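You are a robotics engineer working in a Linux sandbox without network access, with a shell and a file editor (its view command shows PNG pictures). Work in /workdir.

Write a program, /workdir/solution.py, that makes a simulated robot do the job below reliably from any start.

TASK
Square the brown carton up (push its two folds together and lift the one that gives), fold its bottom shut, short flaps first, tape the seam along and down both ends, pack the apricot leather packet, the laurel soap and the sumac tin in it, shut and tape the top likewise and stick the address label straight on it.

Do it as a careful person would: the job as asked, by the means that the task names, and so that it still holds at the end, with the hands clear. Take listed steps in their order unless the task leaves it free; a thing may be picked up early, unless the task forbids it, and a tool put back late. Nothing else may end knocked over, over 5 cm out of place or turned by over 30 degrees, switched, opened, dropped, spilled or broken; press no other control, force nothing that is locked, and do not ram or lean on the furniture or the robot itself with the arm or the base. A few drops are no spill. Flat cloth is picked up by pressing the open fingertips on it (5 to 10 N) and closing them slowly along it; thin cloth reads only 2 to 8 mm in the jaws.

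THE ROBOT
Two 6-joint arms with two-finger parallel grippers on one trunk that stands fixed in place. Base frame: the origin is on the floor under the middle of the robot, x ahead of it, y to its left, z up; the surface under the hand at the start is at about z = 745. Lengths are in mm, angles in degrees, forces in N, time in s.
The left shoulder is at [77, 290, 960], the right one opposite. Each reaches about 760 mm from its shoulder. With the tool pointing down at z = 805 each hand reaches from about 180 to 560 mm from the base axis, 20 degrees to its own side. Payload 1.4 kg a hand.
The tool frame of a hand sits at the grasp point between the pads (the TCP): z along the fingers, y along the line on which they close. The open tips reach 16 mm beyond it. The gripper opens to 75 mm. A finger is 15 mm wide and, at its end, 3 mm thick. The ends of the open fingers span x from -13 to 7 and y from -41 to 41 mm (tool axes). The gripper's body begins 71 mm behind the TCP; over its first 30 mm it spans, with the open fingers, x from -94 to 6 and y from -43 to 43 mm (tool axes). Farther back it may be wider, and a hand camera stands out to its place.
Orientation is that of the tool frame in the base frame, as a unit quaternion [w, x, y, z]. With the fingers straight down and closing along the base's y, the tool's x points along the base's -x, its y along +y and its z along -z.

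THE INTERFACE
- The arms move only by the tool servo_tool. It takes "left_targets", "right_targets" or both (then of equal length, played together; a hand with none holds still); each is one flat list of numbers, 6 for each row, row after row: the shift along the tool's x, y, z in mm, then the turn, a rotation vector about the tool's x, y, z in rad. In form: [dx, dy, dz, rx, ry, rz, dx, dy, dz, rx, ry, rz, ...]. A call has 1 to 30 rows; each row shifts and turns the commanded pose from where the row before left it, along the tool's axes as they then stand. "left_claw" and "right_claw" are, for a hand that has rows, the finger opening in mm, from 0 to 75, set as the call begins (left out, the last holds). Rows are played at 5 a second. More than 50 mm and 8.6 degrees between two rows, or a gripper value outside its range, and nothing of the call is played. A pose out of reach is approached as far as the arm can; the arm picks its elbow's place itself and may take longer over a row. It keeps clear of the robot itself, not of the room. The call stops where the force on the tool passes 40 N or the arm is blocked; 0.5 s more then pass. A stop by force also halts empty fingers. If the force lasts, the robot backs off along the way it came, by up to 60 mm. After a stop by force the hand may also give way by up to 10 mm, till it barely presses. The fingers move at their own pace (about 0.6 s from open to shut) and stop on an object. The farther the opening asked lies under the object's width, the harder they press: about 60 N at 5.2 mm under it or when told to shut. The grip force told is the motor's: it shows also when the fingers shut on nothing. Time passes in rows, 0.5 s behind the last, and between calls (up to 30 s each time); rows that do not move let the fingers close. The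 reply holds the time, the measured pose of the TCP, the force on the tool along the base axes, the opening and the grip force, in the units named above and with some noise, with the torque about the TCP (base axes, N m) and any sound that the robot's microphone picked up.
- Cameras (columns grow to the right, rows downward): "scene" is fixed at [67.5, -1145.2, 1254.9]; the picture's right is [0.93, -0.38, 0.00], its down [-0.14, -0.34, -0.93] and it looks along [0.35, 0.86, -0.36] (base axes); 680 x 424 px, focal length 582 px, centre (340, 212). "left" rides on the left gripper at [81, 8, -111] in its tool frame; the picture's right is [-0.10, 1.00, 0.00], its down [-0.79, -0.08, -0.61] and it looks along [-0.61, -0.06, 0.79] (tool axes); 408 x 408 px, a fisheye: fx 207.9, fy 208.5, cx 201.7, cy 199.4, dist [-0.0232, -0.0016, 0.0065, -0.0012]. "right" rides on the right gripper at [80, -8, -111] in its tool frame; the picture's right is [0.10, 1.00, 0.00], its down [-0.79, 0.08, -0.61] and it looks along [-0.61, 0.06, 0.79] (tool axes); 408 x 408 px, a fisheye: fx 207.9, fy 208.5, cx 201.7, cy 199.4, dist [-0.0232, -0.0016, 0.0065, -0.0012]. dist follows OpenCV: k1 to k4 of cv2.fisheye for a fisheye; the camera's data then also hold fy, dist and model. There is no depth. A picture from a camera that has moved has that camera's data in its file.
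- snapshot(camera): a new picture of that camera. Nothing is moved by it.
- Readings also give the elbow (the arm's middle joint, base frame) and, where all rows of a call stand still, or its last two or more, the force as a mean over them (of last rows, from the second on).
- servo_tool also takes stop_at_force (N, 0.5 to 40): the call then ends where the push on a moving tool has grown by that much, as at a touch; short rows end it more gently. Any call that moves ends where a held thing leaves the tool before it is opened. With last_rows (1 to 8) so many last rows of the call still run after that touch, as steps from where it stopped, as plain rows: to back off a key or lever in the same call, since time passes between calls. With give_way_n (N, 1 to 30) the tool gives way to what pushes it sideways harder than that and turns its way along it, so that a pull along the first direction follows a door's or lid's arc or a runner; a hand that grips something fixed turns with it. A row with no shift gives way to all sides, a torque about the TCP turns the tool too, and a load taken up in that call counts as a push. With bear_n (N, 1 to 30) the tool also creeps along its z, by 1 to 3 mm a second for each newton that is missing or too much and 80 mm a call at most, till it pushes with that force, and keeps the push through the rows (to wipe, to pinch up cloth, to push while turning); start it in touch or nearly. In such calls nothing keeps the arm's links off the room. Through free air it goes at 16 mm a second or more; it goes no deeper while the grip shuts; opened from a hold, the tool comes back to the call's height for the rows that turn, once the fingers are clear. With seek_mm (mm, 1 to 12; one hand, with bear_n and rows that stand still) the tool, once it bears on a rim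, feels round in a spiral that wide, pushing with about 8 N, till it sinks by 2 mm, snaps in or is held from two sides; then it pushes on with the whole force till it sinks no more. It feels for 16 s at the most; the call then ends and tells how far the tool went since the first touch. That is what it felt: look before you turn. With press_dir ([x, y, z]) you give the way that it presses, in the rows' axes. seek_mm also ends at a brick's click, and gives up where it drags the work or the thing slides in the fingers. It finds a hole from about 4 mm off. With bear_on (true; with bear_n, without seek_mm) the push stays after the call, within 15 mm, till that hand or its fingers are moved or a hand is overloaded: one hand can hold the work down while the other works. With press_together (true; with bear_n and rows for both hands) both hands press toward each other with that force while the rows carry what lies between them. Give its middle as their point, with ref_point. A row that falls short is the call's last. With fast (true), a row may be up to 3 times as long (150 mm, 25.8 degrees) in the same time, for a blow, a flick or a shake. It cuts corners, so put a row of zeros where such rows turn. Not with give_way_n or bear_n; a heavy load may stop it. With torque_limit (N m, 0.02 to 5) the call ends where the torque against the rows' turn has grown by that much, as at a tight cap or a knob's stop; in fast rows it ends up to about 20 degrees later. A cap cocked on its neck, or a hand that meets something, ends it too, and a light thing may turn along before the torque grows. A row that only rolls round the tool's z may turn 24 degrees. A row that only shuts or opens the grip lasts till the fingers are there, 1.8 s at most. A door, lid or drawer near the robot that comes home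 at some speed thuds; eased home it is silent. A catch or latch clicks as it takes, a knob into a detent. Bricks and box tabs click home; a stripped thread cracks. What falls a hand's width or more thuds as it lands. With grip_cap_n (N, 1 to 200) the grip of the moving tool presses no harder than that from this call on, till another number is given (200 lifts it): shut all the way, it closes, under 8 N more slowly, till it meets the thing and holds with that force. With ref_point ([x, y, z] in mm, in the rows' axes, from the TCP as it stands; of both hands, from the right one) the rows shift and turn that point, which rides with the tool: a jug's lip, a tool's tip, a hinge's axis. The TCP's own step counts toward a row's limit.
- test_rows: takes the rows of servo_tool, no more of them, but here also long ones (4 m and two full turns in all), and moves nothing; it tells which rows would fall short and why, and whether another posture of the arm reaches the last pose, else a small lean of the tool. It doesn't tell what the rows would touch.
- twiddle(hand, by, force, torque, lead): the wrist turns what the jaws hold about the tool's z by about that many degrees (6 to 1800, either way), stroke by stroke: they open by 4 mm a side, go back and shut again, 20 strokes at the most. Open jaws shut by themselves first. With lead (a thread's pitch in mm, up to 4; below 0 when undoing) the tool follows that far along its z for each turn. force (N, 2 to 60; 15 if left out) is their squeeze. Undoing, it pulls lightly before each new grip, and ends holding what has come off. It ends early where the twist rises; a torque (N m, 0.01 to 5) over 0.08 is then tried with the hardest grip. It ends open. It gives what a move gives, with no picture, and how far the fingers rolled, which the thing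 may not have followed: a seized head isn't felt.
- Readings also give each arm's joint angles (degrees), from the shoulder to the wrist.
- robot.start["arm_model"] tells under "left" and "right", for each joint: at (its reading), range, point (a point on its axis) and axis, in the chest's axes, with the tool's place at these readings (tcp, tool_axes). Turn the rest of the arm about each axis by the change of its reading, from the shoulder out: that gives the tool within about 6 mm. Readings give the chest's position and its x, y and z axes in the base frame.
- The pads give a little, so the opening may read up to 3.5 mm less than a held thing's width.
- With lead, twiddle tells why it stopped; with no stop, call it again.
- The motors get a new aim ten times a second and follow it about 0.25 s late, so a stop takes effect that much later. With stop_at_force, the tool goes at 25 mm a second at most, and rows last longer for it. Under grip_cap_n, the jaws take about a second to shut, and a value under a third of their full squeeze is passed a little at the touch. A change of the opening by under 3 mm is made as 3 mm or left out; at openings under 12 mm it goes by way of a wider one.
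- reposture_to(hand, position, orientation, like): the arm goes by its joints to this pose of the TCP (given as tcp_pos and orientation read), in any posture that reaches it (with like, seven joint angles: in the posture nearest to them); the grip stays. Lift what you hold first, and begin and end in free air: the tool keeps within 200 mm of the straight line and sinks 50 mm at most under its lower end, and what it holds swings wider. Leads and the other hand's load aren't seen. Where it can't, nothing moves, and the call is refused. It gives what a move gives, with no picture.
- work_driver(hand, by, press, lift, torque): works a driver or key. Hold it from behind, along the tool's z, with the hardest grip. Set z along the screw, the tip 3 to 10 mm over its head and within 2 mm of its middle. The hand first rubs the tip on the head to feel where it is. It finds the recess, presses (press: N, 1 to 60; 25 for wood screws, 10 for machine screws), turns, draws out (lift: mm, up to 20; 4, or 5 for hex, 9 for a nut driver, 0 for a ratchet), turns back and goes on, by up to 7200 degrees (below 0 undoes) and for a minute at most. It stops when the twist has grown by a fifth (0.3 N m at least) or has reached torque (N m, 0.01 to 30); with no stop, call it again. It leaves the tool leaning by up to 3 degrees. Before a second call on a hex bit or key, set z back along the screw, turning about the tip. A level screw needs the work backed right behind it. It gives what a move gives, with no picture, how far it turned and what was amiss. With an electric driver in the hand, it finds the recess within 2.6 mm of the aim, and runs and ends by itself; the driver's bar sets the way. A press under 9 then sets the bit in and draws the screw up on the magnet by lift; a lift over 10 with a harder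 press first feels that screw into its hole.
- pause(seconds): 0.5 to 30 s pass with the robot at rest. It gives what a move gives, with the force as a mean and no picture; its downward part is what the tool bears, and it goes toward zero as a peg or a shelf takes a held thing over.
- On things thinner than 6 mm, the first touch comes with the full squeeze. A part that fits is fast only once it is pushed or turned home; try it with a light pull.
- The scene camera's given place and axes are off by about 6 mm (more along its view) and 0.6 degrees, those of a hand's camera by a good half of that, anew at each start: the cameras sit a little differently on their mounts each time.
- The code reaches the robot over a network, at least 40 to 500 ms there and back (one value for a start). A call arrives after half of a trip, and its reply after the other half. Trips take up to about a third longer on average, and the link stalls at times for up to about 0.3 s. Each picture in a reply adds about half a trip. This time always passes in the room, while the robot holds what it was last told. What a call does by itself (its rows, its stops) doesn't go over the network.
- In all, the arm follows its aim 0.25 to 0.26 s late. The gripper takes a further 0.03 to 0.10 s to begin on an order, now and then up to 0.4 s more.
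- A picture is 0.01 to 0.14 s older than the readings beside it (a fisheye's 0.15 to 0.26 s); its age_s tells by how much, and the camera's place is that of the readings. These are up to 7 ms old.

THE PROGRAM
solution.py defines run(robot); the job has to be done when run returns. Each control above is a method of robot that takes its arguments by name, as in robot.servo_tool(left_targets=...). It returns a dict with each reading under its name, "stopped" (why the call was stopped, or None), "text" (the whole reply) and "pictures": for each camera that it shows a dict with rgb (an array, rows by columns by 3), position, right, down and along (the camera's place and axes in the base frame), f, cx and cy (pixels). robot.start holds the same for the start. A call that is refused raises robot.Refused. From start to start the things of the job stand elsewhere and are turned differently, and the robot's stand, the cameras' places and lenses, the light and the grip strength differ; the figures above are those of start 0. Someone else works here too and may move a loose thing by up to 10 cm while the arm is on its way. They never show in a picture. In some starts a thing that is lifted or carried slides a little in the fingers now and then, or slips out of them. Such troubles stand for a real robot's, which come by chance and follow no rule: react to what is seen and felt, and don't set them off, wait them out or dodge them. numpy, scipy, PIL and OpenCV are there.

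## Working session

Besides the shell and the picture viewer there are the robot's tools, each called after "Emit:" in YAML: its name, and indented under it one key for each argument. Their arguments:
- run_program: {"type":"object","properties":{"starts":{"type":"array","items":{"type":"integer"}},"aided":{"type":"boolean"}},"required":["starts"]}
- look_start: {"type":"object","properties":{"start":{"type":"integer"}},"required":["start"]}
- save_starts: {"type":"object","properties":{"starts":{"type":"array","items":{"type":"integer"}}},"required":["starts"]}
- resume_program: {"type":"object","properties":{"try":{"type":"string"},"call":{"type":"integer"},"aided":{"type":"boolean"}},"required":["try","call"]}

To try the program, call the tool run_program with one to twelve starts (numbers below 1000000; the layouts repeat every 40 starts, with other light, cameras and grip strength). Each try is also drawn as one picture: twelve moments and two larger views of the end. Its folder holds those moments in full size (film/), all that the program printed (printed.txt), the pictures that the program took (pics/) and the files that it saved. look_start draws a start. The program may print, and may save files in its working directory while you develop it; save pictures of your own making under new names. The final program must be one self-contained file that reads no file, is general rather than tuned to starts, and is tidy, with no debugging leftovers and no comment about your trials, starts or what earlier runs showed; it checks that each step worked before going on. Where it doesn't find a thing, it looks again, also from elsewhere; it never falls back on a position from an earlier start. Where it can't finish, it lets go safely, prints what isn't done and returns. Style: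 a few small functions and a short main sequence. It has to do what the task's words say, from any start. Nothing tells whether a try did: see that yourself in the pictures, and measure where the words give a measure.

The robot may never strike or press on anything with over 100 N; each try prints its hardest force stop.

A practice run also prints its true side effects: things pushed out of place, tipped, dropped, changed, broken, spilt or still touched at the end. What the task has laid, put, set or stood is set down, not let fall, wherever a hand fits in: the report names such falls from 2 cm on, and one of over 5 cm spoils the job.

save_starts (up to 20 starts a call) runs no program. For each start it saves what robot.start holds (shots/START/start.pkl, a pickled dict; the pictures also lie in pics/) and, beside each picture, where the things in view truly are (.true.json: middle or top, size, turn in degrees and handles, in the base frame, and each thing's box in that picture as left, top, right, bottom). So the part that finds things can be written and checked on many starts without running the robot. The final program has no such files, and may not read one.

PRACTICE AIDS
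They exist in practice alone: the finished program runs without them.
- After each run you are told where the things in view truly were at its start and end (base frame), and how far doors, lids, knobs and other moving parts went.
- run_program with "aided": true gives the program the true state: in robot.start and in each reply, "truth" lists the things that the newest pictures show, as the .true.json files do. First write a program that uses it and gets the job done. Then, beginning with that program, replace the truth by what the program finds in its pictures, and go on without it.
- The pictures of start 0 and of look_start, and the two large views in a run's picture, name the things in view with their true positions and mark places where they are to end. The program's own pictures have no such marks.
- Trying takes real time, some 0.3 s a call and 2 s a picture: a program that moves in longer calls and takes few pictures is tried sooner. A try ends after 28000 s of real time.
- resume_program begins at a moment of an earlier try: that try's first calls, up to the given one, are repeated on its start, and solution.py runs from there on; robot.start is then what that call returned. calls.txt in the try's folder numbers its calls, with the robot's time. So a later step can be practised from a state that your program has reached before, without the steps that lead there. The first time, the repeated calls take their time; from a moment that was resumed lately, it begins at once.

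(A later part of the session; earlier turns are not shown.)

```bash
cd /workdir && cat src/a_core.py
```

```text
"""Erects a flat carton, tapes its bottom, packs it, tapes its top and labels it."""
import functools
import itertools
import re

import cv2
import numpy as np
from scipy.optimize import least_squares
from scipy.spatial.transform import Rotation

SIDES = ("left", "right")
TABLE = 745.0
UP = np.array([0.0, 0.0, 1.0])
DOWN = np.diag([-1.0, 1.0, -1.0])
REST = [-12, 5, 95, 62, 90, 0]


class Trouble(Exception):
    """A step did not work."""


class Dropped(Trouble):
    """What a hand held has slipped out of it."""


# ---------------------------------------------------------------- geometry

def unit(v):
    v = np.asarray(v, float)
    return v / np.linalg.norm(v)


def turn(axis, degrees):
    return cv2.Rodrigues(unit(axis) * np.radians(degrees))[0]


def rx(degrees):
    return turn([1, 0, 0], degrees)


def ry(degrees):
    return turn([0, 1, 0], degrees)


def rz(degrees):
    return turn([0, 0, 1], degrees)


def pose(p=(0, 0, 0), R=np.eye(3)):
    T = np.eye(4)
    T[:3, :3], T[:3, 3] = R, p
    return T


def inv(T):
    return pose(-T[:3, :3].T @ T[:3, 3], T[:3, :3].T)


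def at(T, points):
    return np.asarray(points, float) @ T[:3, :3].T + T[:3, 3]


def shifted(T, by):
    return pose(T[:3, 3] + by, T[:3, :3])


def rotvec(R):
    return Rotation.from_matrix(R).as_rotvec()


def nudged(T, x):
    """T turned by x[:3] (degrees) and shifted by x[3:], both in its own axes."""
    return T @ pose(x[3:6], cv2.Rodrigues(np.radians(x[:3]))[0])


def blend(A, B, s):
    spin = cv2.Rodrigues(s * rotvec(A[:3, :3].T @ B[:3, :3]))[0]
    return pose(A[:3, 3] + s * (B[:3, 3] - A[:3, 3]), A[:3, :3] @ spin)


def gap(A, B):
    """Distance (mm) and angle (degrees) between two poses."""
    return np.linalg.norm(A[:3, 3] - B[:3, 3]), np.degrees(np.linalg.norm(rotvec(A[:3, :3].T @ B[:3, :3])))


def axes(z, x):
    """The rotation with this z axis, and its x axis as near to x as can be."""
    z = unit(z)
    x = unit(np.asarray(x, float) - z * np.dot(z, x))
    return np.column_stack([x, np.cross(z, x), z])


def heading(v):
    return np.degrees(np.arctan2(v[1], v[0]))


def wrap(degrees, period=360):
    return (degrees + period / 2) % period - period / 2


def block(T, *size):
    """An obstacle: the pose of its middle and its half sizes."""
    return T, np.array(size) / 2


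def hand(bearing, tilt, roll=0):
    """A hand that points down, is rolled, and is then tilted to point toward the bearing."""
    return rz(bearing) @ ry(-tilt) @ rz(roll) @ DOWN


def tip(p, R, x=-1.0, y=0.0):
    """The pose of a hand whose fingertips are at p."""
    return pose(np.asarray(p, float) - R @ [x, y, 16], R)


def back(T, distance):
    return T @ pose([0, 0, -distance])


def other(side):
    return SIDES[side == "left"]


# ---------------------------------------------------------------- arms

class Arm:
    """Kinematics of one arm, with the difference between its motors and its links."""

    JOINTS = [0, 1, 3, 4, 5, 6]
    FLEX = np.array([0, 0.055, 0.055, 0.27, 0.44, 0])  # degrees per N m
    PLAY = np.array([0, 0, 0, 0.09, 0.08, 0])
    LAG = np.array([0.12, 0.04, 0.02, 0.02, 0.04, 0.05])  # of the links behind the motors
    GIVE = np.degrees(1 / np.array([80, 80, 80, 10, 10, 10]))  # of the motors, in degrees per N m
    DRAG = np.array([0.12, 0.4, 0.25, 0.25, 0.25, 0.18])  # by how many degrees friction holds each joint back
    FINGER = [(-1, 0, 10, 6), (-6, 1, -4, 10), (-10, 2, -22, 13), (-30, 3, -24, 11), (-15, 8, -46, 18),
              (-50, 4, -46, 15)]

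    def __init__(self, start, side):
        model = start["arm_model"][side]
        self.side = side
        self.zero, self.range, self.point, self.axis = (
            np.array(model[key], float)[self.JOINTS] for key in ("at", "range", "point", "axis"))
        self.axis /= np.linalg.norm(self.axis, axis=1, keepdims=True)
        self.twist = np.zeros((6, 4, 4))
        self.twist[:, :3, :3] = np.cross(np.eye(3), self.axis[:, None])
        self.twist[:, :3, 3] = np.cross(self.point, self.axis)
        self.tool = pose(model["tcp"], axes(model["tool_axes"][2], model["tool_axes"][0]))
        self.chest = pose(start["chest position"], axes(start["chest axes"][2], start["chest axes"][0]))
        self.offset = np.zeros(6)
        self.mount = np.zeros(6)
        self.rise = 0.0
        self.tint = np.zeros(3)
        self.carry()
        self.reread(start)

    def carry(self, weight=0.0, centre=(0, 0, 0), contact=(0, 0, 0), load=()):
        """Tells what the hand holds: its weight, and in the tool's axes its centre, pushing point and spheres."""
        self.weight, self.centre, self.contact, self.load = weight, centre, contact, list(load)

    def chain(self, q):
        """The tool's pose, and a point and the direction of every joint's axis; q may hold many postures."""
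        angles = np.radians(q - self.zero)[..., None, None]
        links = np.eye(4) + np.sin(angles) * self.twist + (1 - np.cos(angles)) * (self.twist @ self.twist)
        frames = [self.chest @ links[..., 0, :, :]]
        for i in range(1, 6):
            frames.append(frames[-1] @ links[..., i, :, :])
        frames = np.stack(frames, -3)
        points = (frames[..., :3, :3] @ self.point[..., None])[..., 0] + frames[..., :3, 3]
        return frames[..., 5, :, :] @ self.tool, points, (frames[..., :3, :3] @ self.axis[..., None])[..., 0]

    def balls(self, q):
        """Centres and radii of spheres that cover the hand, what it holds and the arm."""
        F, p, dirs = self.chain(np.atleast_2d(q))
        hand = [(81, 8 if self.side == "left" else -8, -111, 23), (20, 0, -118, 10), (45, 0, -116, 10)]
        hand += [(-44, 0, z, 32) for z in (-100, -130, -166)]
        hand += [(x, y, -72, 24) for x in (-18, -45, -73) for y in (-21, 21)]
        hand += [(x, k * (self.width / 2 + y), z, r) for k in (-1, 1) for x, y, z, r in self.FINGER]
        hand = np.array(hand + self.load)
        centres = [hand[:, :3] @ F[:, :3, :3].transpose(0, 2, 1) + F[:, None, :3, 3], p[:, 4:5] + 10 * dirs[:, 4:5],
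                   np.linspace(p[:, 3], p[:, 2], 7, axis=1), np.linspace(p[:, 2], p[:, 1], 6, axis=1)[:, :4]]
        return np.concatenate(centres, 1), np.r_[hand[:, 3], 36, 38, [35] * 6, [43] * 4]

    def fk(self, q):
        return self.chain(q)[0]

    def limits(self):
        return (self.range + self.offset[:, None] + [2.5, -2.5]).T

    def ik(self, T, q):
        """Joint angles for the pose, starting from q, and by how much they miss it."""
        low, high = self.limits()
        for _ in range(40):
            F, points, dirs = self.chain(q)
            miss = np.r_[T[:3, 3] - F[:3, 3], 200 * cv2.Rodrigues(T[:3, :3] @ F[:3, :3].T)[0].ravel()]
            if np.linalg.norm(miss) < 0.1:
                break
            J = np.vstack([np.cross(dirs, F[:3, 3] - points).T, 200 * dirs.T])
            step = np.degrees(np.linalg.solve(J.T @ J + 20 * np.eye(6), J.T @ miss))
            q, before = np.clip(q + step * min(1, 25 / np.abs(step).max()), low, high), q
            if np.abs(q - before).max() < 0.003:
                break
        return q, np.linalg.norm(miss)

    def reach(self, T):
        """Like ik, from the present posture or else from one of some usual ones."""
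        best = self.ik(T, self.q)
        for roll in (0.0, 90.0, -90.0):
            if best[1] > 3:
                best = min(best, self.ik(T, np.array([20, 10, 90, 50, 90, roll])), key=lambda pair: pair[1])
        return best

    def sag(self, q):
        """How far the links bend under their own weight, in degrees at each joint."""
        F, p, dirs = self.chain(q)
        centres = np.array([(p[1] + p[2]) / 2, (p[2] + p[3]) / 2, p[4], p[5], at(F, [-44, 0, -100])])
        weights = np.outer([1.5, 1.0, 0.45, 0.4, 0.6], -9.81e-3 * UP)
        torque = np.array([np.cross(centres[max(j - 1, 0):] - p[j], weights[max(j - 1, 0):]).sum(0) @ dirs[j]
                           for j in range(6)])
        return self.FLEX * torque + self.PLAY * np.tanh(torque / 0.08)

    def read(self, reply):
        w, x, y, z = reply[self.side + "_orientation"]
        self.told = pose(reply[self.side + "_tcp_pos"] + self.rise * UP, Rotation.from_quat([x, y, z, w]).as_matrix())
        self.motors = np.array(reply[self.side + "_joint angles"], float)[self.JOINTS]
        self.force = np.array(reply.get(self.side + "_mean force", reply[self.side + "_wrist_force"]), float)
        self.width = reply[self.side + "_grip_width"]

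    def reread(self, reply):
        """Takes the measured pose as the commanded one, as the robot does after a stop."""
        self.read(reply)
        self.sent, self.aim, self.push, self.sense = self.told, self.motors, np.zeros(3), np.zeros(6)
        self.rebase()

    def lift(self, by):
        """Raises the frame in which true poses are told."""
        self.rise += by
        self.chest, self.told, self.sent = (shifted(T, by * UP) for T in (self.chest, self.told, self.sent))
        self.rebase()

    def rebase(self):
        self.q = self.links() + self.offset
        self.goal = self.true()

    def strain(self):
        """The torque that each motor gives beyond the arm's own weight and friction."""
        return (self.aim - self.motors - self.sense * self.DRAG) / self.GIVE

    def links(self):
        return self.motors + self.sag(self.motors) - self.FLEX * self.strain() - self.LAG * self.sense

    def true(self):
        """Where the tool really is."""
        return self.fk(self.links() + self.offset) @ inv(self.fk(self.motors)) @ self.told

    def felt(self):
        """The force that the hand exerts, from how far its motors lag."""
        F, points, dirs = self.chain(self.links() + self.offset)
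        torque = self.strain() - np.cross(dirs, at(F, self.centre) - points) @ (self.weight * UP) / 1000
        trust = self.GIVE / self.DRAG
        levers = np.cross(dirs, at(F, self.contact) - points) / 1000
        return np.linalg.lstsq(levers * trust[:, None], torque * trust, rcond=None)[0]

    def bearing(self, p):
        """The direction in which a place lies from this arm's shoulder."""
        return heading(np.asarray(p)[:2] - self.point[0, :2])

    def aim_for(self, row):
        """The motors' aim for a row: the links' angles, the tool's push and the way each joint is turning."""
        q, push, sense = np.split(row, [6, 9])
        F, points, dirs = self.chain(q)
        torque = sum(np.cross(dirs, at(F, point) - points) @ force / 1000
                     for point, force in ((self.contact, push), (self.centre, self.weight * UP)))
        return q - self.offset - self.sag(q) + torque * (self.GIVE + self.FLEX) + sense * (self.DRAG + self.LAG)

    def order(self, row):
        return self.fk(self.aim_for(row))

    def row(self):
        return np.r_[self.q, self.push, self.sense]


class Robot:
    """Moves the hands through true poses."""

    def __init__(self, robot):
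        self.robot = robot
        self.arm = {side: Arm(robot.start, side) for side in SIDES}
        self.reply = robot.start
        self.known = {}
        self.heard = ""
        self.room = {"table": [block(pose([600, 0, TABLE - 100]), 1000, 2000, 200)],
                     "trunk": [block(pose([0, 0, 785]), 330, 1000, 200)]}

    def spaces(self, points, without=()):
        """The distance of each point from the nearest thing in the room."""
        T, half = map(np.array, zip(*[b for name, parts in self.room.items() if name not in without for b in parts]))
        out = np.abs((points.reshape(-1, 3) - T[:, None, :3, 3]) @ T[:, :3, :3]) - half[:, None]
        apart = np.linalg.norm(np.maximum(out, 0), axis=-1) + np.minimum(out.max(-1), 0)
        return apart.min(0).reshape(points.shape[:-1])

    def apart(self, side, q):
        """For each posture, the least room between this arm and the other."""
        (centres, radii), arm = self.arm[side].balls(q), self.arm[other(side)]
        others, widths = arm.balls(arm.q)
        return (np.linalg.norm(centres[:, :, None] - others[0], axis=-1) - radii[:, None] - widths).min((1, 2)) - 10

    def clearance(self, side, q, without=()):
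        """For each posture, the least room between this arm and the things or the other arm."""
        centres, radii = self.arm[side].balls(q)
        room = (self.spaces(centres, without) - radii).min(1)
        return room if other(side) in without else np.minimum(room, self.apart(side, q))

    def ease(self, side, poses, without=()):
        """How well the hand gets through the poses: its least room in mm, less where joints near their limits."""
        arm, rows = self.arm[side], []
        for T in poses:
            q, miss = arm.ik(T, rows[-1]) if rows else arm.reach(T)
            if miss > 3:
                return -40 - miss
            rows.append(q)
        low, high = arm.limits()
        return min(self.clearance(side, np.array(rows), without).min(), 3 * np.minimum(rows - low, high - rows).min())

    def choose(self, side, ways, without=(), enough=20, least=0):
        """The first of the ways (lists of poses) that has room enough, else the one with the most."""
        best = (least, None)
        for way in ways:
            best = max(best, (self.ease(side, way, without), way), key=lambda pair: pair[0])
            if best[0] >= enough:
                break
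        if best[1] is None:
            raise Trouble(f"the {side} hand has no room to work")
        return best[1]

    def route(self, side, end, margin=22):
        """Postures that lead the arm to the end posture, clear of everything."""
        arm, rng = self.arm[side], np.random.default_rng(0)
        s = np.linspace(0, 1, 41)
        ends = self.clearance(side, np.array([arm.q, end])) - 1
        need = np.minimum(margin, np.minimum(ends[0] + 60 * s, ends[1] + 60 * (1 - s)))
        waves = np.sin(np.outer(s, [1, 2, 3]) * np.pi)
        best, bends, (low, high) = (np.inf, None, None), np.zeros((3, 6)), arm.limits()
        low[2] = min(30, arm.q[2], end[2])
        spare = np.minimum(3 * waves[:, :1], 1) * (3 + arm.weight * np.array([0, 0, 0, 2, 2, 1]))
        for n in range(1500):
            trial = bends + min(n, 1) * rng.normal(0, rng.choice([2, 6, 16]), (3, 6)) / [[1], [2], [3]]
            way = np.clip(np.linspace(arm.q, end, 41) + waves @ trial, low + spare, high - spare)
            lack = np.maximum(need - self.clearance(side, way), 0)
            cost = lack.sum() + 0.3 * np.linalg.norm(np.diff(way, axis=0), axis=1).sum()
            if cost < best[0]:
                best, bends = (cost, lack.max(), way), trial
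            if best[1] < 1 or best[1] < 5 and n > 200:
                break
        if best[1] > margin / 2:
            raise Trouble(f"the {side} hand finds no free way to {arm.fk(end)[:3, 3].round()}")
        count = int(np.abs(np.diff(best[2], axis=0)).max() * 40 / 7) + 2
        return [np.array([np.interp(t, s, joint) for joint in best[2].T]) for t in np.linspace(0, 1, count)[1:]]

    def go(self, side, to, claw=None, hold=0):
        """Brings one hand through free air to a pose or a posture."""
        if claw is not None and abs(claw - self.arm[side].width) > 3:
            self.grip(side, claw, 3)
        for _ in range(3):
            way = self.route(side, self.posture(side, to) if np.ndim(to) == 2 else np.array(to, float))
            if self.play({side: way + way[-1:] * hold}, {}):
                return
        raise Trouble(f"the {side} hand was stopped on its way")

    def meet(self, left, right, claws=(None, None)):
        """Brings both hands to their poses, one after the other; the right one makes way first if it has to."""
        if self.apart("left", self.posture("left", left))[0] < 30:
            self.go("right", REST)
        self.go("left", left, claws[0])
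        self.go("right", right, claws[1])

    def move(self, left=None, right=None, speed=150, spin=38, hold=0, **options):
        """Moves along straight lines through the poses; tells whether it got to the end."""
        ways = {s: w if isinstance(w, list) else [w] for s, w in zip(SIDES, (left, right)) if w is not None}
        now = {s: self.arm[s].goal for s in ways}
        rows = {s: [] for s in ways}
        for i in range(max(map(len, ways.values()))):
            to = {s: w[min(i, len(w) - 1)] for s, w in ways.items()}
            n = int(np.ceil(max(5 * max(np.divide(gap(now[s], to[s]), (speed, spin))) for s in ways) - 0.01)) or 1
            for s in ways:
                rows[s] += [blend(now[s], to[s], (k + 1) / n) for k in range(n)]
            now = to
        return self.play({s: self.solve(s, r + r[-1:] * hold) for s, r in rows.items()}, options)

    def solve(self, side, poses):
        arm, rows = self.arm[side], []
        q = arm.q
        for T in poses:
            q, miss = arm.ik(T, q)
            if miss > 12:
                raise Trouble(f"the {side} hand cannot reach {T[:3, 3].round()}")
            rows.append(q)
        return rows

    def swing(self, left=None, right=None, hold=0, **options):
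        """Moves through free air by the joints, to poses or to joint angles."""
        ends = {s: self.posture(s, w) if np.ndim(w) == 2 else np.array(w, float)
                for s, w in zip(SIDES, (left, right)) if w is not None}
        n = int(max(np.abs(q - self.arm[s].q).max() for s, q in ends.items()) / 8) + 1
        return self.play({s: list(np.linspace(self.arm[s].q, q, n + 1)[1:]) + [q] * hold for s, q in ends.items()},
                         options)

    def posture(self, side, T):
        q, miss = self.arm[side].reach(T)
        if miss > 3:
            raise Trouble(f"the {side} hand cannot reach {T[:3, 3].round()}")
        return q

    def play(self, rows, options):
        """Sends rows of joint angles, split into steps and calls that the servo accepts."""
        steps = {s: [] for s in rows}
        last = {s: (self.arm[s].row(), self.arm[s].sent) for s in rows}
        for s, angles in rows.items():
            arm = self.arm[s]
            pushes = np.linspace(arm.push, options.pop(s + "_push", arm.push), len(angles) + 1)
            senses = [arm.sense]
            for step in np.diff([arm.q, *angles], axis=0):
                senses.append(np.clip(senses[-1] + step / 0.12, -1, 1))
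            rows[s] = np.hstack([angles, pushes[1:], senses[1:]])
        for row in zip(*rows.values()):
            ends = {s: (r, self.arm[s].order(r)) for s, r in zip(rows, row)}
            n = int(max(max(np.divide(gap(last[s][1], ends[s][1]), (46, 8))) for s in rows)) + 1
            for s in rows:
                between = np.linspace(last[s][0], ends[s][0], n + 1)[1:-1]
                steps[s] += [(r, self.arm[s].order(r)) for r in between] + [ends[s]]
            last = ends
        count = len(next(iter(steps.values())))
        return all(self.send({s: steps[s][first:first + 30] for s in rows}, options) for first in range(0, count, 30))

    def send(self, steps, options):
        call = dict(options)
        for side, part in steps.items():
            poses = [self.arm[side].sent] + [T for _, T in part]
            call[side + "_targets"] = [float(v) for A, B in zip(poses, poses[1:]) for D in [inv(A) @ B]
                                       for v in (*D[:3, 3], *rotvec(D[:3, :3]))]
        self.reply = reply = self.robot.servo_tool(**call)
        self.heard += " ".join(re.findall(r"heard:.*", reply["text"]))
        short = re.findall(r"(\w+) hand out of reach[^\n]*?\(row (\d+):[^\n]*?short by ([\d.]+) mm", reply["text"])
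        for side, arm in self.arm.items():
            arm.read(reply)
            if reply["stopped"]:
                arm.reread(reply)
            elif side in steps:
                k = int(short[0][1]) - 1 if short else len(steps[side]) - 1
                before = steps[side][k - 1] if k else (arm.row(), arm.sent)
                row, T = steps[side][k]
                lost = sum(float(mm) for hand, _, mm in short if hand == side) / (gap(before[1], T)[0] + 1e-6)
                row, arm.sent = row + min(lost, 1) * (before[0] - row), blend(T, before[1], min(lost, 1))
                arm.q, arm.push, arm.sense = np.split(row, [6, 9])
                arm.goal, arm.aim = arm.fk(arm.q), arm.aim_for(row)
        for side in re.findall(r"(left|right) hand\): the held thing left", reply["stopped"] or ""):
            self.arm[side].carry()
            raise Dropped(f"what the {side} hand held has slipped out")
        return not (reply["stopped"] or short)

    def grip(self, side, width, rows=4, **options):
        self.move(**{side: self.arm[side].goal, side + "_claw": float(width)}, hold=rows - 1, **options)
        return self.arm[side].width

    def settle(self, side, T, within=1.5):
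        """Moves to the pose in free air and makes up for the joints' friction."""
        arm = self.arm[side]
        self.move(**{side: T})
        for _ in range(2):
            off, tilt = gap(arm.true(), T)
            if off > within or tilt > 1:
                self.move(**{side: arm.goal @ inv(arm.true()) @ T})

    def look(self, name):
        picture = self.robot.snapshot(camera=name)["pictures"][name]
        return View(picture, self.arm.get(name), self.arm.values())


# ---------------------------------------------------------------- cameras

class View:
    """A picture with its camera; a hand's camera follows the arm's calibration."""

    def __init__(self, picture, arm, arms):
        self.rgb = np.ascontiguousarray(picture["rgb"])
        self.f = np.array([picture["f"], picture.get("fy", picture["f"])])
        self.c = np.array([picture["cx"], picture["cy"]])
        self.k = np.r_[picture["dist"][::-1], 1] if picture.get("model") == "fisheye" else None
        self.T = pose(picture["position"], axes(picture["along"], picture["right"]))
        self.arm, self.balls = arm, [a.balls(a.links() + a.offset) for a in arms if a is not arm]
        self.covered = []
        if arm:
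            self.q, self.opening = arm.links(), arm.width
            self.on_tool = inv(arm.fk(arm.motors)) @ shifted(self.T, arm.rise * UP)
            self.place()

    def place(self):
        self.hand = self.arm.fk(self.q + self.arm.offset)
        self.T = nudged(self.hand @ self.on_tool, self.arm.mount)

    def pixels(self, points):
        X = (np.asarray(points, float) - self.T[:3, 3]) @ self.T[:3, :3]
        if self.k is None:
            return X[..., :2] / np.maximum(X[..., 2:], 1e-3) * self.f + self.c
        r = np.linalg.norm(X[..., :2], axis=-1, keepdims=True) + 1e-9
        angle = np.minimum(np.arctan2(r, X[..., 2:]), 1.5)
        return X[..., :2] / r * angle * np.polyval(self.k, angle ** 2) * self.f + self.c

    def bearings(self, uv):
        """Unit rays in the camera's own axes."""
        m = (np.asarray(uv, float) - self.c) / self.f
        r = np.linalg.norm(m, axis=-1, keepdims=True) + 1e-9
        angle = np.arctan(r) if self.k is None else r
        for _ in range(0 if self.k is None else 5):
            angle = r / np.polyval(self.k, angle ** 2)
        return np.concatenate([m / r * np.sin(angle), np.cos(angle)], -1)

    def on_level(self, uv, z):
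        ray = self.bearings(uv) @ self.T[:3, :3].T
        return self.T[:3, 3] + ray * (z - self.T[2, 3]) / np.minimum(ray[..., 2:], -1e-3)

    def clear(self):
        """1 where the picture shows the room rather than the hand or the lens's rim."""
        mask = cv2.fillPoly(np.ones(self.rgb.shape[:2], np.uint8), self.covered, 0)
        for centres, radii in self.balls:
            far = np.linalg.norm(centres[0] - self.T[:3, 3], axis=1)
            for uv, r in zip(self.pixels(centres[0]), 1.1 * self.f[0] * radii / far):
                cv2.circle(mask, np.clip(uv, -999, 1999).astype(int).tolist(), int(r) + 1, 0, -1)
        if self.arm:
            rows, cols = np.indices(mask.shape)
            mask[np.hypot(cols - self.c[0], rows - self.c[1]) > 212] = 0
            y = self.opening / 2
            parts = [[(x, s * w, z) for x, z, thick in ((9, 18, 6), (-15, 18, 6), (10, -66, 34), (-96, -66, 30))
                      for w in (y - 3, y + thick)] for s in (-1, 1)]
            parts.append([(x, w, z) for x in (12, -96) for w in (-48, 48) for z in (-60, -100)])
            parts.append([(x, w, z) for x in (-6, -80) for w in (-34, 34) for z in (-90, -200)])
            for corners in map(np.array, parts):
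                cloud = np.linspace(corners[:, None], corners[None], 5).reshape(-1, 3)
                cv2.fillConvexPoly(mask, cv2.convexHull(self.pixels(at(self.hand, cloud)).astype(np.int32)), 0)
        return mask


# ---------------------------------------------------------------- calibration

def matched_rays(views):
    """Features seen in two views: the views' indices and the ray in each."""
    sift, found = cv2.SIFT_create(contrastThreshold=0.012, enable_precise_upscale=True), []
    for view in views:
        mask = cv2.erode(view.clear(), np.ones((9, 9), np.uint8))
        keys, d = sift.detectAndCompute(cv2.cvtColor(view.rgb, cv2.COLOR_RGB2GRAY), mask)
        small = np.array([key.size < 9 for key in keys])
        found.append((view.bearings([key.pt for key in keys])[small], np.sqrt(d / d.sum(1, keepdims=True))[small]))
    out = []
    for i, (a, da) in enumerate(found):
        for j, (b, db) in enumerate(found[:i]):
            dist = np.sqrt(np.maximum(2 - 2 * da @ db.T, 0))
            k, two = dist.argmin(1), np.partition(dist, 1, axis=1)[:, :2]
            normal = np.cross(unit(views[j].T[:3, 3] - views[i].T[:3, 3]), a @ views[i].T[:3, :3].T)
            good = (two[:, 0] < 0.75 * two[:, 1]) & (dist.argmin(0)[k] == np.arange(len(k)))
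            good &= np.abs((normal * (b[k] @ views[j].T[:3, :3].T)).sum(1)) < 0.25
            out += [(i, j, a[m], b[k[m]]) for m in np.flatnonzero(good)]
    return [np.array(column) for column in zip(*out)]


def calibrate(arms, views):
    """Fits the joints' offsets and the cameras' mounts so that the views agree with each other."""
    i, j, a, b = matched_rays(views)
    spread = np.tile([0.6, 0.3, 0.4, 1.5, 1.5, 4, 0.3, 0.3, 0.3, 3, 3, 6], 2)

    def misfit(x):
        for arm, values in zip(arms, (x * spread).reshape(2, 2, 6)):
            arm.offset, arm.mount = values
        for view in views:
            view.place()
        T = np.array([view.T for view in views])
        ra, rb = np.einsum("nij,nj->ni", T[i, :3, :3], a), np.einsum("nij,nj->ni", T[j, :3, :3], b)
        na, nb = (np.cross(T[j, :3, 3] - T[i, :3, 3], r) for r in (ra, rb))
        return 208 * (na * rb).sum(1) / np.sqrt((na ** 2).sum(1) + (nb ** 2).sum(1))

    x = np.zeros(24)
    for scale in (12, 6, 3, 2, 1, 1, 0.6, 0.6, 0.6):
        r = misfit(x)
        J = np.column_stack([(misfit(x + 1e-3 * e) - r) / 1e-3 for e in np.eye(24)])
        step = np.zeros(24)
        for _ in range(6):
            w = 1 / (1 + ((r + J @ step) / scale) ** 2) / (3 * scale) ** 2
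            step = -np.linalg.solve(J.T * w @ J + np.eye(24), J.T * w @ r + x)
        x += step
    agreeing = np.count_nonzero(np.abs(misfit(x)) < 1)
    for arm in arms:
        arm.rebase()
    return agreeing
```

```bash
cd /workdir && cat src/c_vision.py src/d_survey.py src/e_carton.py
```

```text
# ---------------------------------------------------------------- finding things

def shades(view):
    """Redness, yellowness and brightness of each pixel, against the table's."""
    logs = np.log(cv2.GaussianBlur(view.rgb, (0, 0), 0.6).astype(np.float32) + 8)
    return (logs @ [[1, 0, 1 / 3], [-1, 1, 1 / 3], [0, -1, 1 / 3]] - view.arm.tint).astype(np.float32)


def plan_view(views, z, xs, ys):
    """The shades of the level z as seen from above: at each place the median of the five steepest views."""
    grid = np.dstack([*np.meshgrid(xs, ys, indexing="ij"), np.full((len(xs), len(ys)), z)])
    layers, slants = [], []
    for view in views:
        uv, ray = view.pixels(grid).astype(np.float32), view.T[:3, 3] - grid
        seen = cv2.remap(view.clear(), uv, None, cv2.INTER_NEAREST) > 0
        layers.append(np.where(seen[..., None], cv2.remap(shades(view), uv, None, cv2.INTER_LINEAR), np.inf))
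        slants.append(np.where(seen, np.hypot(ray[..., 0], ray[..., 1]) / ray[..., 2], np.inf))
    layers = np.sort(np.take_along_axis(np.array(layers), np.argsort(slants, axis=0)[:5, ..., None], 0), axis=0)
    middle = np.isfinite(layers).sum(0, keepdims=True) // 2
    return np.nan_to_num(np.take_along_axis(layers, middle, 0)[0], posinf=-1)


def colours(plan):
    """How well each place of a plan view fits each colour, from 0 to 1."""
    red, yellow, light = np.moveaxis(plan, -1, 0)

    def every(*excess):
        return np.clip(0.5 + 5 * np.min(excess, axis=0), 0, 1)

    return {"red": every(red - 0.35, 0.1 - yellow), "green": every(-0.18 - red, yellow + 0.1),
            "orange": every(red - 0.05, yellow - 0.2), "white": every(light - 0.4, -0.15 - yellow),
            "black": every(-0.1 - red, -0.2 - yellow, 0.05 - light, light + 0.99),
            "wood": every(red + 0.12, yellow + 0.18),
            "card": every(light / 2 - 1.5 * red + 0.04, 0.55 - light, red + 0.2, 0.2 - np.abs(yellow))}


def spot(views, z, patches, yaws, near=(480, 0), reach=(330, 680)):
    """Where a pattern of patches (colour, weight, x, y, length, width) fits the level z best, and how well."""
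    xs, ys = (np.arange(c - r, c + r, 4.0) for c, r in zip(near, reach))
    maps = colours(plan_view(views, z, xs, ys))
    size = int(max(np.hypot(abs(x) + a / 2, abs(y) + (b or a) / 2) for _, _, x, y, a, b in patches) / 4) + 1
    cells = 4.0 * (np.indices((2 * size + 1,) * 2).transpose(1, 2, 0) - size)
    best = (-1, None)
    for yaw in yaws:
        score = 0
        for colour, weight, x, y, a, b in patches:
            off = np.abs(cells @ rz(yaw)[:2, :2] - [x, y])
            inside = (off <= [a / 2, b / 2]).all(-1) if b else np.linalg.norm(off, axis=-1) <= a / 2
            score += weight * cv2.filter2D(maps[colour], -1, inside / inside.sum(), borderType=cv2.BORDER_CONSTANT)
        i, j = np.unravel_index(score.argmax(), score.shape)
        if score[i, j] > best[0]:
            best = score[i, j], pose([xs[i], ys[j], TABLE], rz(yaw))
    return best


def outline(parts):
    """Points along the edges of blocks and of discs (which have two sizes only), and the edges' directions."""
    points, ways = [], []
    for T, half in parts:
        if len(half) == 2:
            turns = np.linspace(0, 2 * np.pi, int(half[0] * 0.6) + 8, endpoint=False)
            way = np.column_stack([-np.sin(turns), np.cos(turns), 0 * turns])
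            local = np.column_stack([half[0] * np.cos(turns), half[0] * np.sin(turns), half[1] + 0 * turns])
        else:
            rows = [(np.roll([s, b, c], k) * half, np.eye(3)[k]) for k in range(3)
                    for s in np.linspace(-1, 1, int(half[k] / 7) + 2)[1:-1]
                    for b in ((-1, 1) if half[k - 2] > 2 else (1,)) for c in ((-1, 1) if half[k - 1] > 2 else (1,))]
            local, way = map(np.array, zip(*rows))
        points.append(at(T, local))
        ways.append(way @ T[:3, :3].T)
    return np.vstack(points), np.vstack(ways)


def visible(view, points, parts):
    """Which points the view shows, with the parts in the way."""
    uv = np.clip(view.pixels(points).round().astype(int), 0, np.array(view.rgb.shape[1::-1]) - 1)
    seen = cv2.erode(view.clear(), np.ones((7, 7), np.uint8), borderValue=0)[uv[:, 1], uv[:, 0]] > 0
    for T, half in parts:
        half = np.maximum(np.r_[[0.75 * half[0]] * 2, half[1]] if len(half) == 2 else half - 0.7, 0.01)
        eye, ends = at(inv(T), view.T[:3, 3]), at(inv(T), points)
        hits = np.sort((np.array([-half, half])[:, None] - eye) / (ends - eye + 1e-9), axis=0)
        seen &= ~((hits[0].max(1) < hits[1].min(1)) & (hits[0].max(1) < 0.995))
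    return seen


def edge_profiles(view, parts, points, ways, spread):
    """For each seen point: the edge strength across its edge, and how the model's numbers move it along that."""
    seen = visible(view, points[0], parts)
    uv = view.pixels(points[:, seen])
    along = view.pixels(points[0, seen] + ways[seen]) - uv[0]
    along /= np.linalg.norm(along, axis=1, keepdims=True) + 1e-9
    across = along[:, ::-1] * [1, -1]
    moves = ((uv[1:] - uv[0]) * across).sum(-1).T * 10
    step = np.maximum(np.linalg.norm(moves * spread, axis=1) / 7, 0.4)[:, None]
    if not seen.any():
        return np.zeros((0, 41)), moves
    line = uv[0, :, None] + (step * np.arange(-21, 22))[..., None] * across[:, None]
    logs = np.log(view.rgb.astype(np.float32) + 25)
    cut = sum(cv2.remap(logs, (line + k * along[:, None]).astype(np.float32), None, cv2.INTER_LINEAR)
              for k in (-2, -1, 0, 1, 2)) / 5
    change = cut[:, 2:] - cut[:, :-2]
    strength = np.linalg.norm(change - 0.5 * change.mean(-1, keepdims=True), axis=-1)
    return strength / (strength.max(1, keepdims=True) + 0.025), moves / step


def fit(views, model, spread):
    """The numbers, from zero within about their spread, that lay the model on the pictures' edges, and how well."""
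    rng, spread = np.random.default_rng(0), np.array(spread, float)
    x = np.zeros(len(spread))
    for scale in (1, 0.5, 0.22, 0.1, 0.04):
        parts = model(x)
        points = np.array([outline(model(x + d))[0] for d in np.vstack([0 * x, 0.1 * np.eye(len(x))])])
        ways = outline(parts)[1]
        profiles, moves = map(np.vstack, zip(*[edge_profiles(v, parts, points, ways, scale * spread) for v in views]))
        if len(profiles) < 8:
            return x, 0.0
        pick = rng.permutation(len(profiles))[:900]
        profiles, moves, rows = profiles[pick], moves[pick], np.arange(len(pick))
        mean, cover = 0 * x, np.diag((1.3 * scale * spread) ** 2)
        for _ in range(10):
            tries = rng.multivariate_normal(mean, cover, 500)
            where = np.clip(20 + tries @ moves.T, 0, 39.99)
            cell, part = where.astype(int), where % 1
            score = (profiles[rows, cell] * (1 - part) + profiles[rows, cell + 1] * part).mean(1)
            best = np.argsort(0.004 * (((x + tries) / spread) ** 2).sum(1) - score)[:40]
            mean, cover = tries[best].mean(0), 0.8 * np.cov(tries[best].T) + 0.2 * cover
        x = x + mean
    return x, score[best].mean()


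def moved(T, x):
    """T shifted by x[0], x[1] and x[3] along the base's axes and turned by x[2] about the vertical."""
    return pose(T[:3, 3] + [x[0], x[1], x[3]], rz(x[2]) @ T[:3, :3])


def locate(views, T, parts, spread=(8, 8, 5, 3)):
    """Refines the pose of a rigid thing that stands level."""
    x, quality = fit(views, lambda x: [(moved(T, x) @ P, half) for P, half in parts], spread)
    return moved(T, x), quality


def lying(x, y, top, *size):
    """A block or a disc (diameter, height) with its top at this height."""
    return block(pose([x, y, top - size[-1] / 2]), *size)


# Each thing has its origin on the table: the level and pattern to spot it by, the turns to try, and its parts.
THINGS = {
    "carton": (8, [("card", 2.6, 75, 0, 370, 262), ("card", -1.6, 75, 0, 430, 322)], range(-135, -44, 4),
               [lying(75, 0, 11, 370, 262, 0), *[lying(40, v, 11, 0, 70, 0) for v in (-95, 95)]]),
    "soap": (37, [("green", 1.5, 0, 0, 58, 46), ("green", -0.5, 0, 0, 80, 70)], range(0, 180, 10),
             [lying(0, 0, 37, 58, 46, 32)]),
    "tin": (31, [("red", 1.5, 0, 0, 54, 0), ("red", -1.2, 0, 0, 90, 0), ("white", 0.7, 0, 0, 20, 0),
                 ("white", -0.7, 0, 0, 90, 0)], [0], [lying(0, 0, 31, 54, 26)]),
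    "packet": (25, [("orange", 1.8, 0, 0, 110, 50), ("orange", -1.5, 0, 0, 140, 80), ("white", 0.6, 0, 0, 44, 22),
                    ("white", -0.6, 0, 0, 140, 80)], range(0, 180, 6), [lying(0, 0, 25, 110, 50, 20)]),
    "label": (80, [("white", 1, 0, 0, 62, 100), ("white", -0.6, 0, 0, 110, 150), ("black", 0.7, 0, 37, 120, 110)],
              range(0, 360, 6), [lying(0, 0, 80, 62, 100, 0), lying(0, 37, 79.5, 120, 110, 75)]),
    "gun": (50, [("red", 0.7, 0, 0, 70, 0), ("orange", 0.6, 0, 0, 104, 0), ("red", 0.5, -122, -27.5, 125, 24)],
            range(0, 360, 5), [lying(0, 0, 59, 72, 2), lying(0, 0, 59, 104, 50), lying(103, -59, 60, 23, 50),
                               lying(-123, -27.5, 49, 125, 22, 34)]),
    "stand": (15, [("white", 1, 25, 0, 50, 340), ("white", -1, -25, 0, 50, 340)], range(-36, 37, 6), []),
}


def find(views, name, **where):
    """Where a thing is, and how sure the colours and the edges are of it."""
    z, patches, yaws, parts = THINGS[name]
    score, T = spot(views, TABLE + z, patches, yaws, **where)
    T, quality = locate(views, T, parts)
    return T, score, quality


def learn_tint(arm, views):
    plan = plan_view([v for v in views if v.arm is arm], TABLE, np.arange(260, 620, 10), np.arange(-300, 400, 10))
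    arm.tint = arm.tint + np.median(plan.reshape(-1, 3), axis=0)


# ---------------------------------------------------------------- looking

ITEMS = ("packet", "soap", "tin")
SURVEY = [[0, 9, 99, 72, 90, 0], [2, 33, 68, 78, 90, 80], [10, 23, 91, 58, 125, 32], [5, 0, 112, 26, 135, 80],
          [20, -3, 117, 14, 105, 11], [-8, 12, 104, 44, 90, -20], [38, 22, 88, 58, 97, 38], [36, 14, 96, 52, 80, -55],
          [25, 8, 98, 42, 50, -80], [10, 22, 84, 73, 90, -95], [14, 3, 119, 46, 52, -12], [30, 30, 72, 66, 112, -20]]


def note(bot, name, T):
    """Remembers where a thing lies on the table and keeps the arms off it."""
    bot.known[name] = T = pose([*T[:2, 3], TABLE], T[:3, :3])
    parts = [block(P, *(2 * half[[0, 0, 1]] if len(half) == 2 else 2 * half)) for P, half in THINGS[name][3]]
    if name == "gun":
        parts.append(block(pose([65, -25, 34], rz(-40)), 100, 40, 52))
    bot.room[name] = [(T @ P, half) for P, half in parts]
    return T


def peek(bot, side, target, distance=270, rolls=(0, 40, -40, 80, -80)):
    """Takes a picture of a place from as steeply above as the hand can get."""
    def ways():
        for far, tilt, roll in itertools.product((1, 1.25, 1.5), (0, 15, 30, 45), rolls):
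            R = hand(bot.arm[side].bearing(target), tilt, roll)
            yield [pose(target - R @ (far * distance * unit([-0.26, 0, 0.96]) + [81, 0, -111]), R)]

    bot.go(side, bot.choose(side, ways(), enough=30, least=15)[0], hold=2)
    return bot.look(side)


def look_round(bot, target, sides=SIDES, distance=330):
    """Takes two pictures of a place with each hand."""
    views = []
    for side in sides:
        if other(side) in sides and bot.apart(side, bot.arm[side].q)[0] < 120:
            bot.go(other(side), REST)
        views += [peek(bot, side, target, distance, rolls) for rolls in ((70, 50), (-70, -50))]
    return views


def see(bot, side, name, distance=260):
    """Finds a thing where it was last seen, or else from farther off and round about that place."""
    last = bot.known[name][:3, 3]
    for far, by in ((1, (0, 0, 0)), (1.3, (-70, 0, 0)), (1.3, (0, 150, 0)), (1.3, (0, -150, 0))):
        try:
            views = [peek(bot, side, last + by, far * distance, rolls) for rolls in ((40, 20, 0), (-40, -20, 0))]
        except Trouble:
            continue
        T, score, quality = find(views, name, near=last[:2], reach=(260 * far, 260 * far))
        print(name, T[:3, 3], heading(T[:3, 0]).round(), round(score, 2), round(quality, 2))
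        if score > 0.75 and quality > 0.45:
            return note(bot, name, T)
    raise Trouble(f"the {name} is not to be seen")


def survey(bot):
    """Looks over the table from many postures, calibrates the arms on these views and finds the things."""
    views = []
    for k in range(len(SURVEY)):
        bot.swing(left=SURVEY[k - 4], right=SURVEY[k], hold=2)
        views += [bot.look(side) for side in SIDES]
    if calibrate(list(bot.arm.values()), views) < 300:
        raise Trouble("the cameras' pictures do not agree")
    for arm in bot.arm.values():
        learn_tint(arm, views)
    found = {name: find(views, name)[0] for name in ("carton", "gun", "label", *ITEMS)}
    level = np.median([T[2, 3] for T in found.values()])
    for arm in bot.arm.values():
        arm.lift(TABLE - level)
    for view in views:
        view.place()
    for name, T in found.items():
        note(bot, name, T)
    survey_room(bot, views)


def survey_room(bot, views):
    """Notes the trays, the stand with the instructions and the wall beside the table."""
    bot.room["trays"] = [block(bot.known["gun"] @ pose([-21, 37, 6]), 340, 250, 12),
                         block(bot.known["label"] @ pose([0, -42, 6]), 180, 300, 12)]
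    stand = spot(views, TABLE + 15, *THINGS["stand"][1:3], near=(690, 0), reach=(170, 450))[1]
    bot.room["stand"] = [block(stand @ pose([0, 0, 0], ry(12)) @ pose([70, 0, 150]), 160, 440, 330)]
    ys = np.arange(300, 900, 4.0)
    wood = colours(plan_view(views, TABLE, np.arange(280, 700, 8.0), ys))["wood"].mean(0)
    bot.room["wall"] = [block(pose([400, ys[np.cumsum(wood - 0.3).argmax()] + 145, 1000]), 1600, 200, 1200)]


# ---------------------------------------------------------------- the carton's shape

# The carton's frame lies in its middle: x along the long walls, z toward the end that is worked on.
WALLS = ("far", "near", "left", "right")
BOARD = 3.6
FINGERS = np.array([(x, k * y, z) for z in np.linspace(16, -58, 16) for k in (-1, 1)
                    for thick in [np.interp(z, [-58, -30, -10, 16], [22, 15, 5, 3])]
                    for x, y in ((5, 0), (z - 22, 0), (5, thick), (z - 22, min(thick, 6)), (max(z - 22, -25), thick))])


def wall(B, name, corner=90.0):
    """A frame in the middle of a wall's inner face, with y outward; corner is the angle between the walls."""
    half = B @ pose(R=rz(180 * (name in ("near", "right"))))
    if name in ("left", "right"):
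        return half @ pose(rz(corner) @ [75, 0, 0])
    return half @ pose([110, 0, 0], rz(corner - 180))


def flap(B, name, angle, corner=90.0, end=1):
    """A frame on a flap's outer face at its hinge, with y outward and z along the flap; 90 degrees is shut."""
    hinge = 55.5 if name in ("left", "right") else 52
    return wall(B, name, corner) @ pose(R=ry(90 - 90 * end)) @ pose([0, 0, hinge], rx(angle)) @ pose([0, BOARD, 0])


def panels(B, upper, lower, corner=90.0):
    """The four walls and the eight flaps, at these angles, as blocks."""
    sizes = (150, 150, 220, 220)
    parts = [block(wall(B, name, corner) @ pose([0, BOARD / 2, 0]), size + 4, BOARD, 111 if size > 200 else 104)
             for name, size in zip(WALLS, sizes)]
    return parts + [block(flap(B, name, angle, corner, end) @ pose([0, -BOARD / 2, 37.5]), size - 6, BOARD, 75)
                    for end, angles in ((1, upper), (-1, lower)) for name, size, angle in zip(WALLS, sizes, angles)]


def tube(C, corner):
    """The frame of a carton that lies on its front wall, whose frame is C."""
    return C @ pose([0, 0, BOARD], rx(90)) @ pose(rz(corner) @ [75, 0, 0])


def touching(F, R, radius, along=0.0, finger=0, opening=0.0):
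    """The pose in which one finger (or both, when shut) rests on the flap F with its tip this far from the hinge."""
    points = (FINGERS[finger * FINGERS[:, 1] >= 0] - [-1, 0, 16]) @ (F[:3, :3].T @ R).T
    return tip(at(F, [along, -points[points[:, 2] + radius < 77, 1].min(), radius]), R, y=finger * opening / 2)
```

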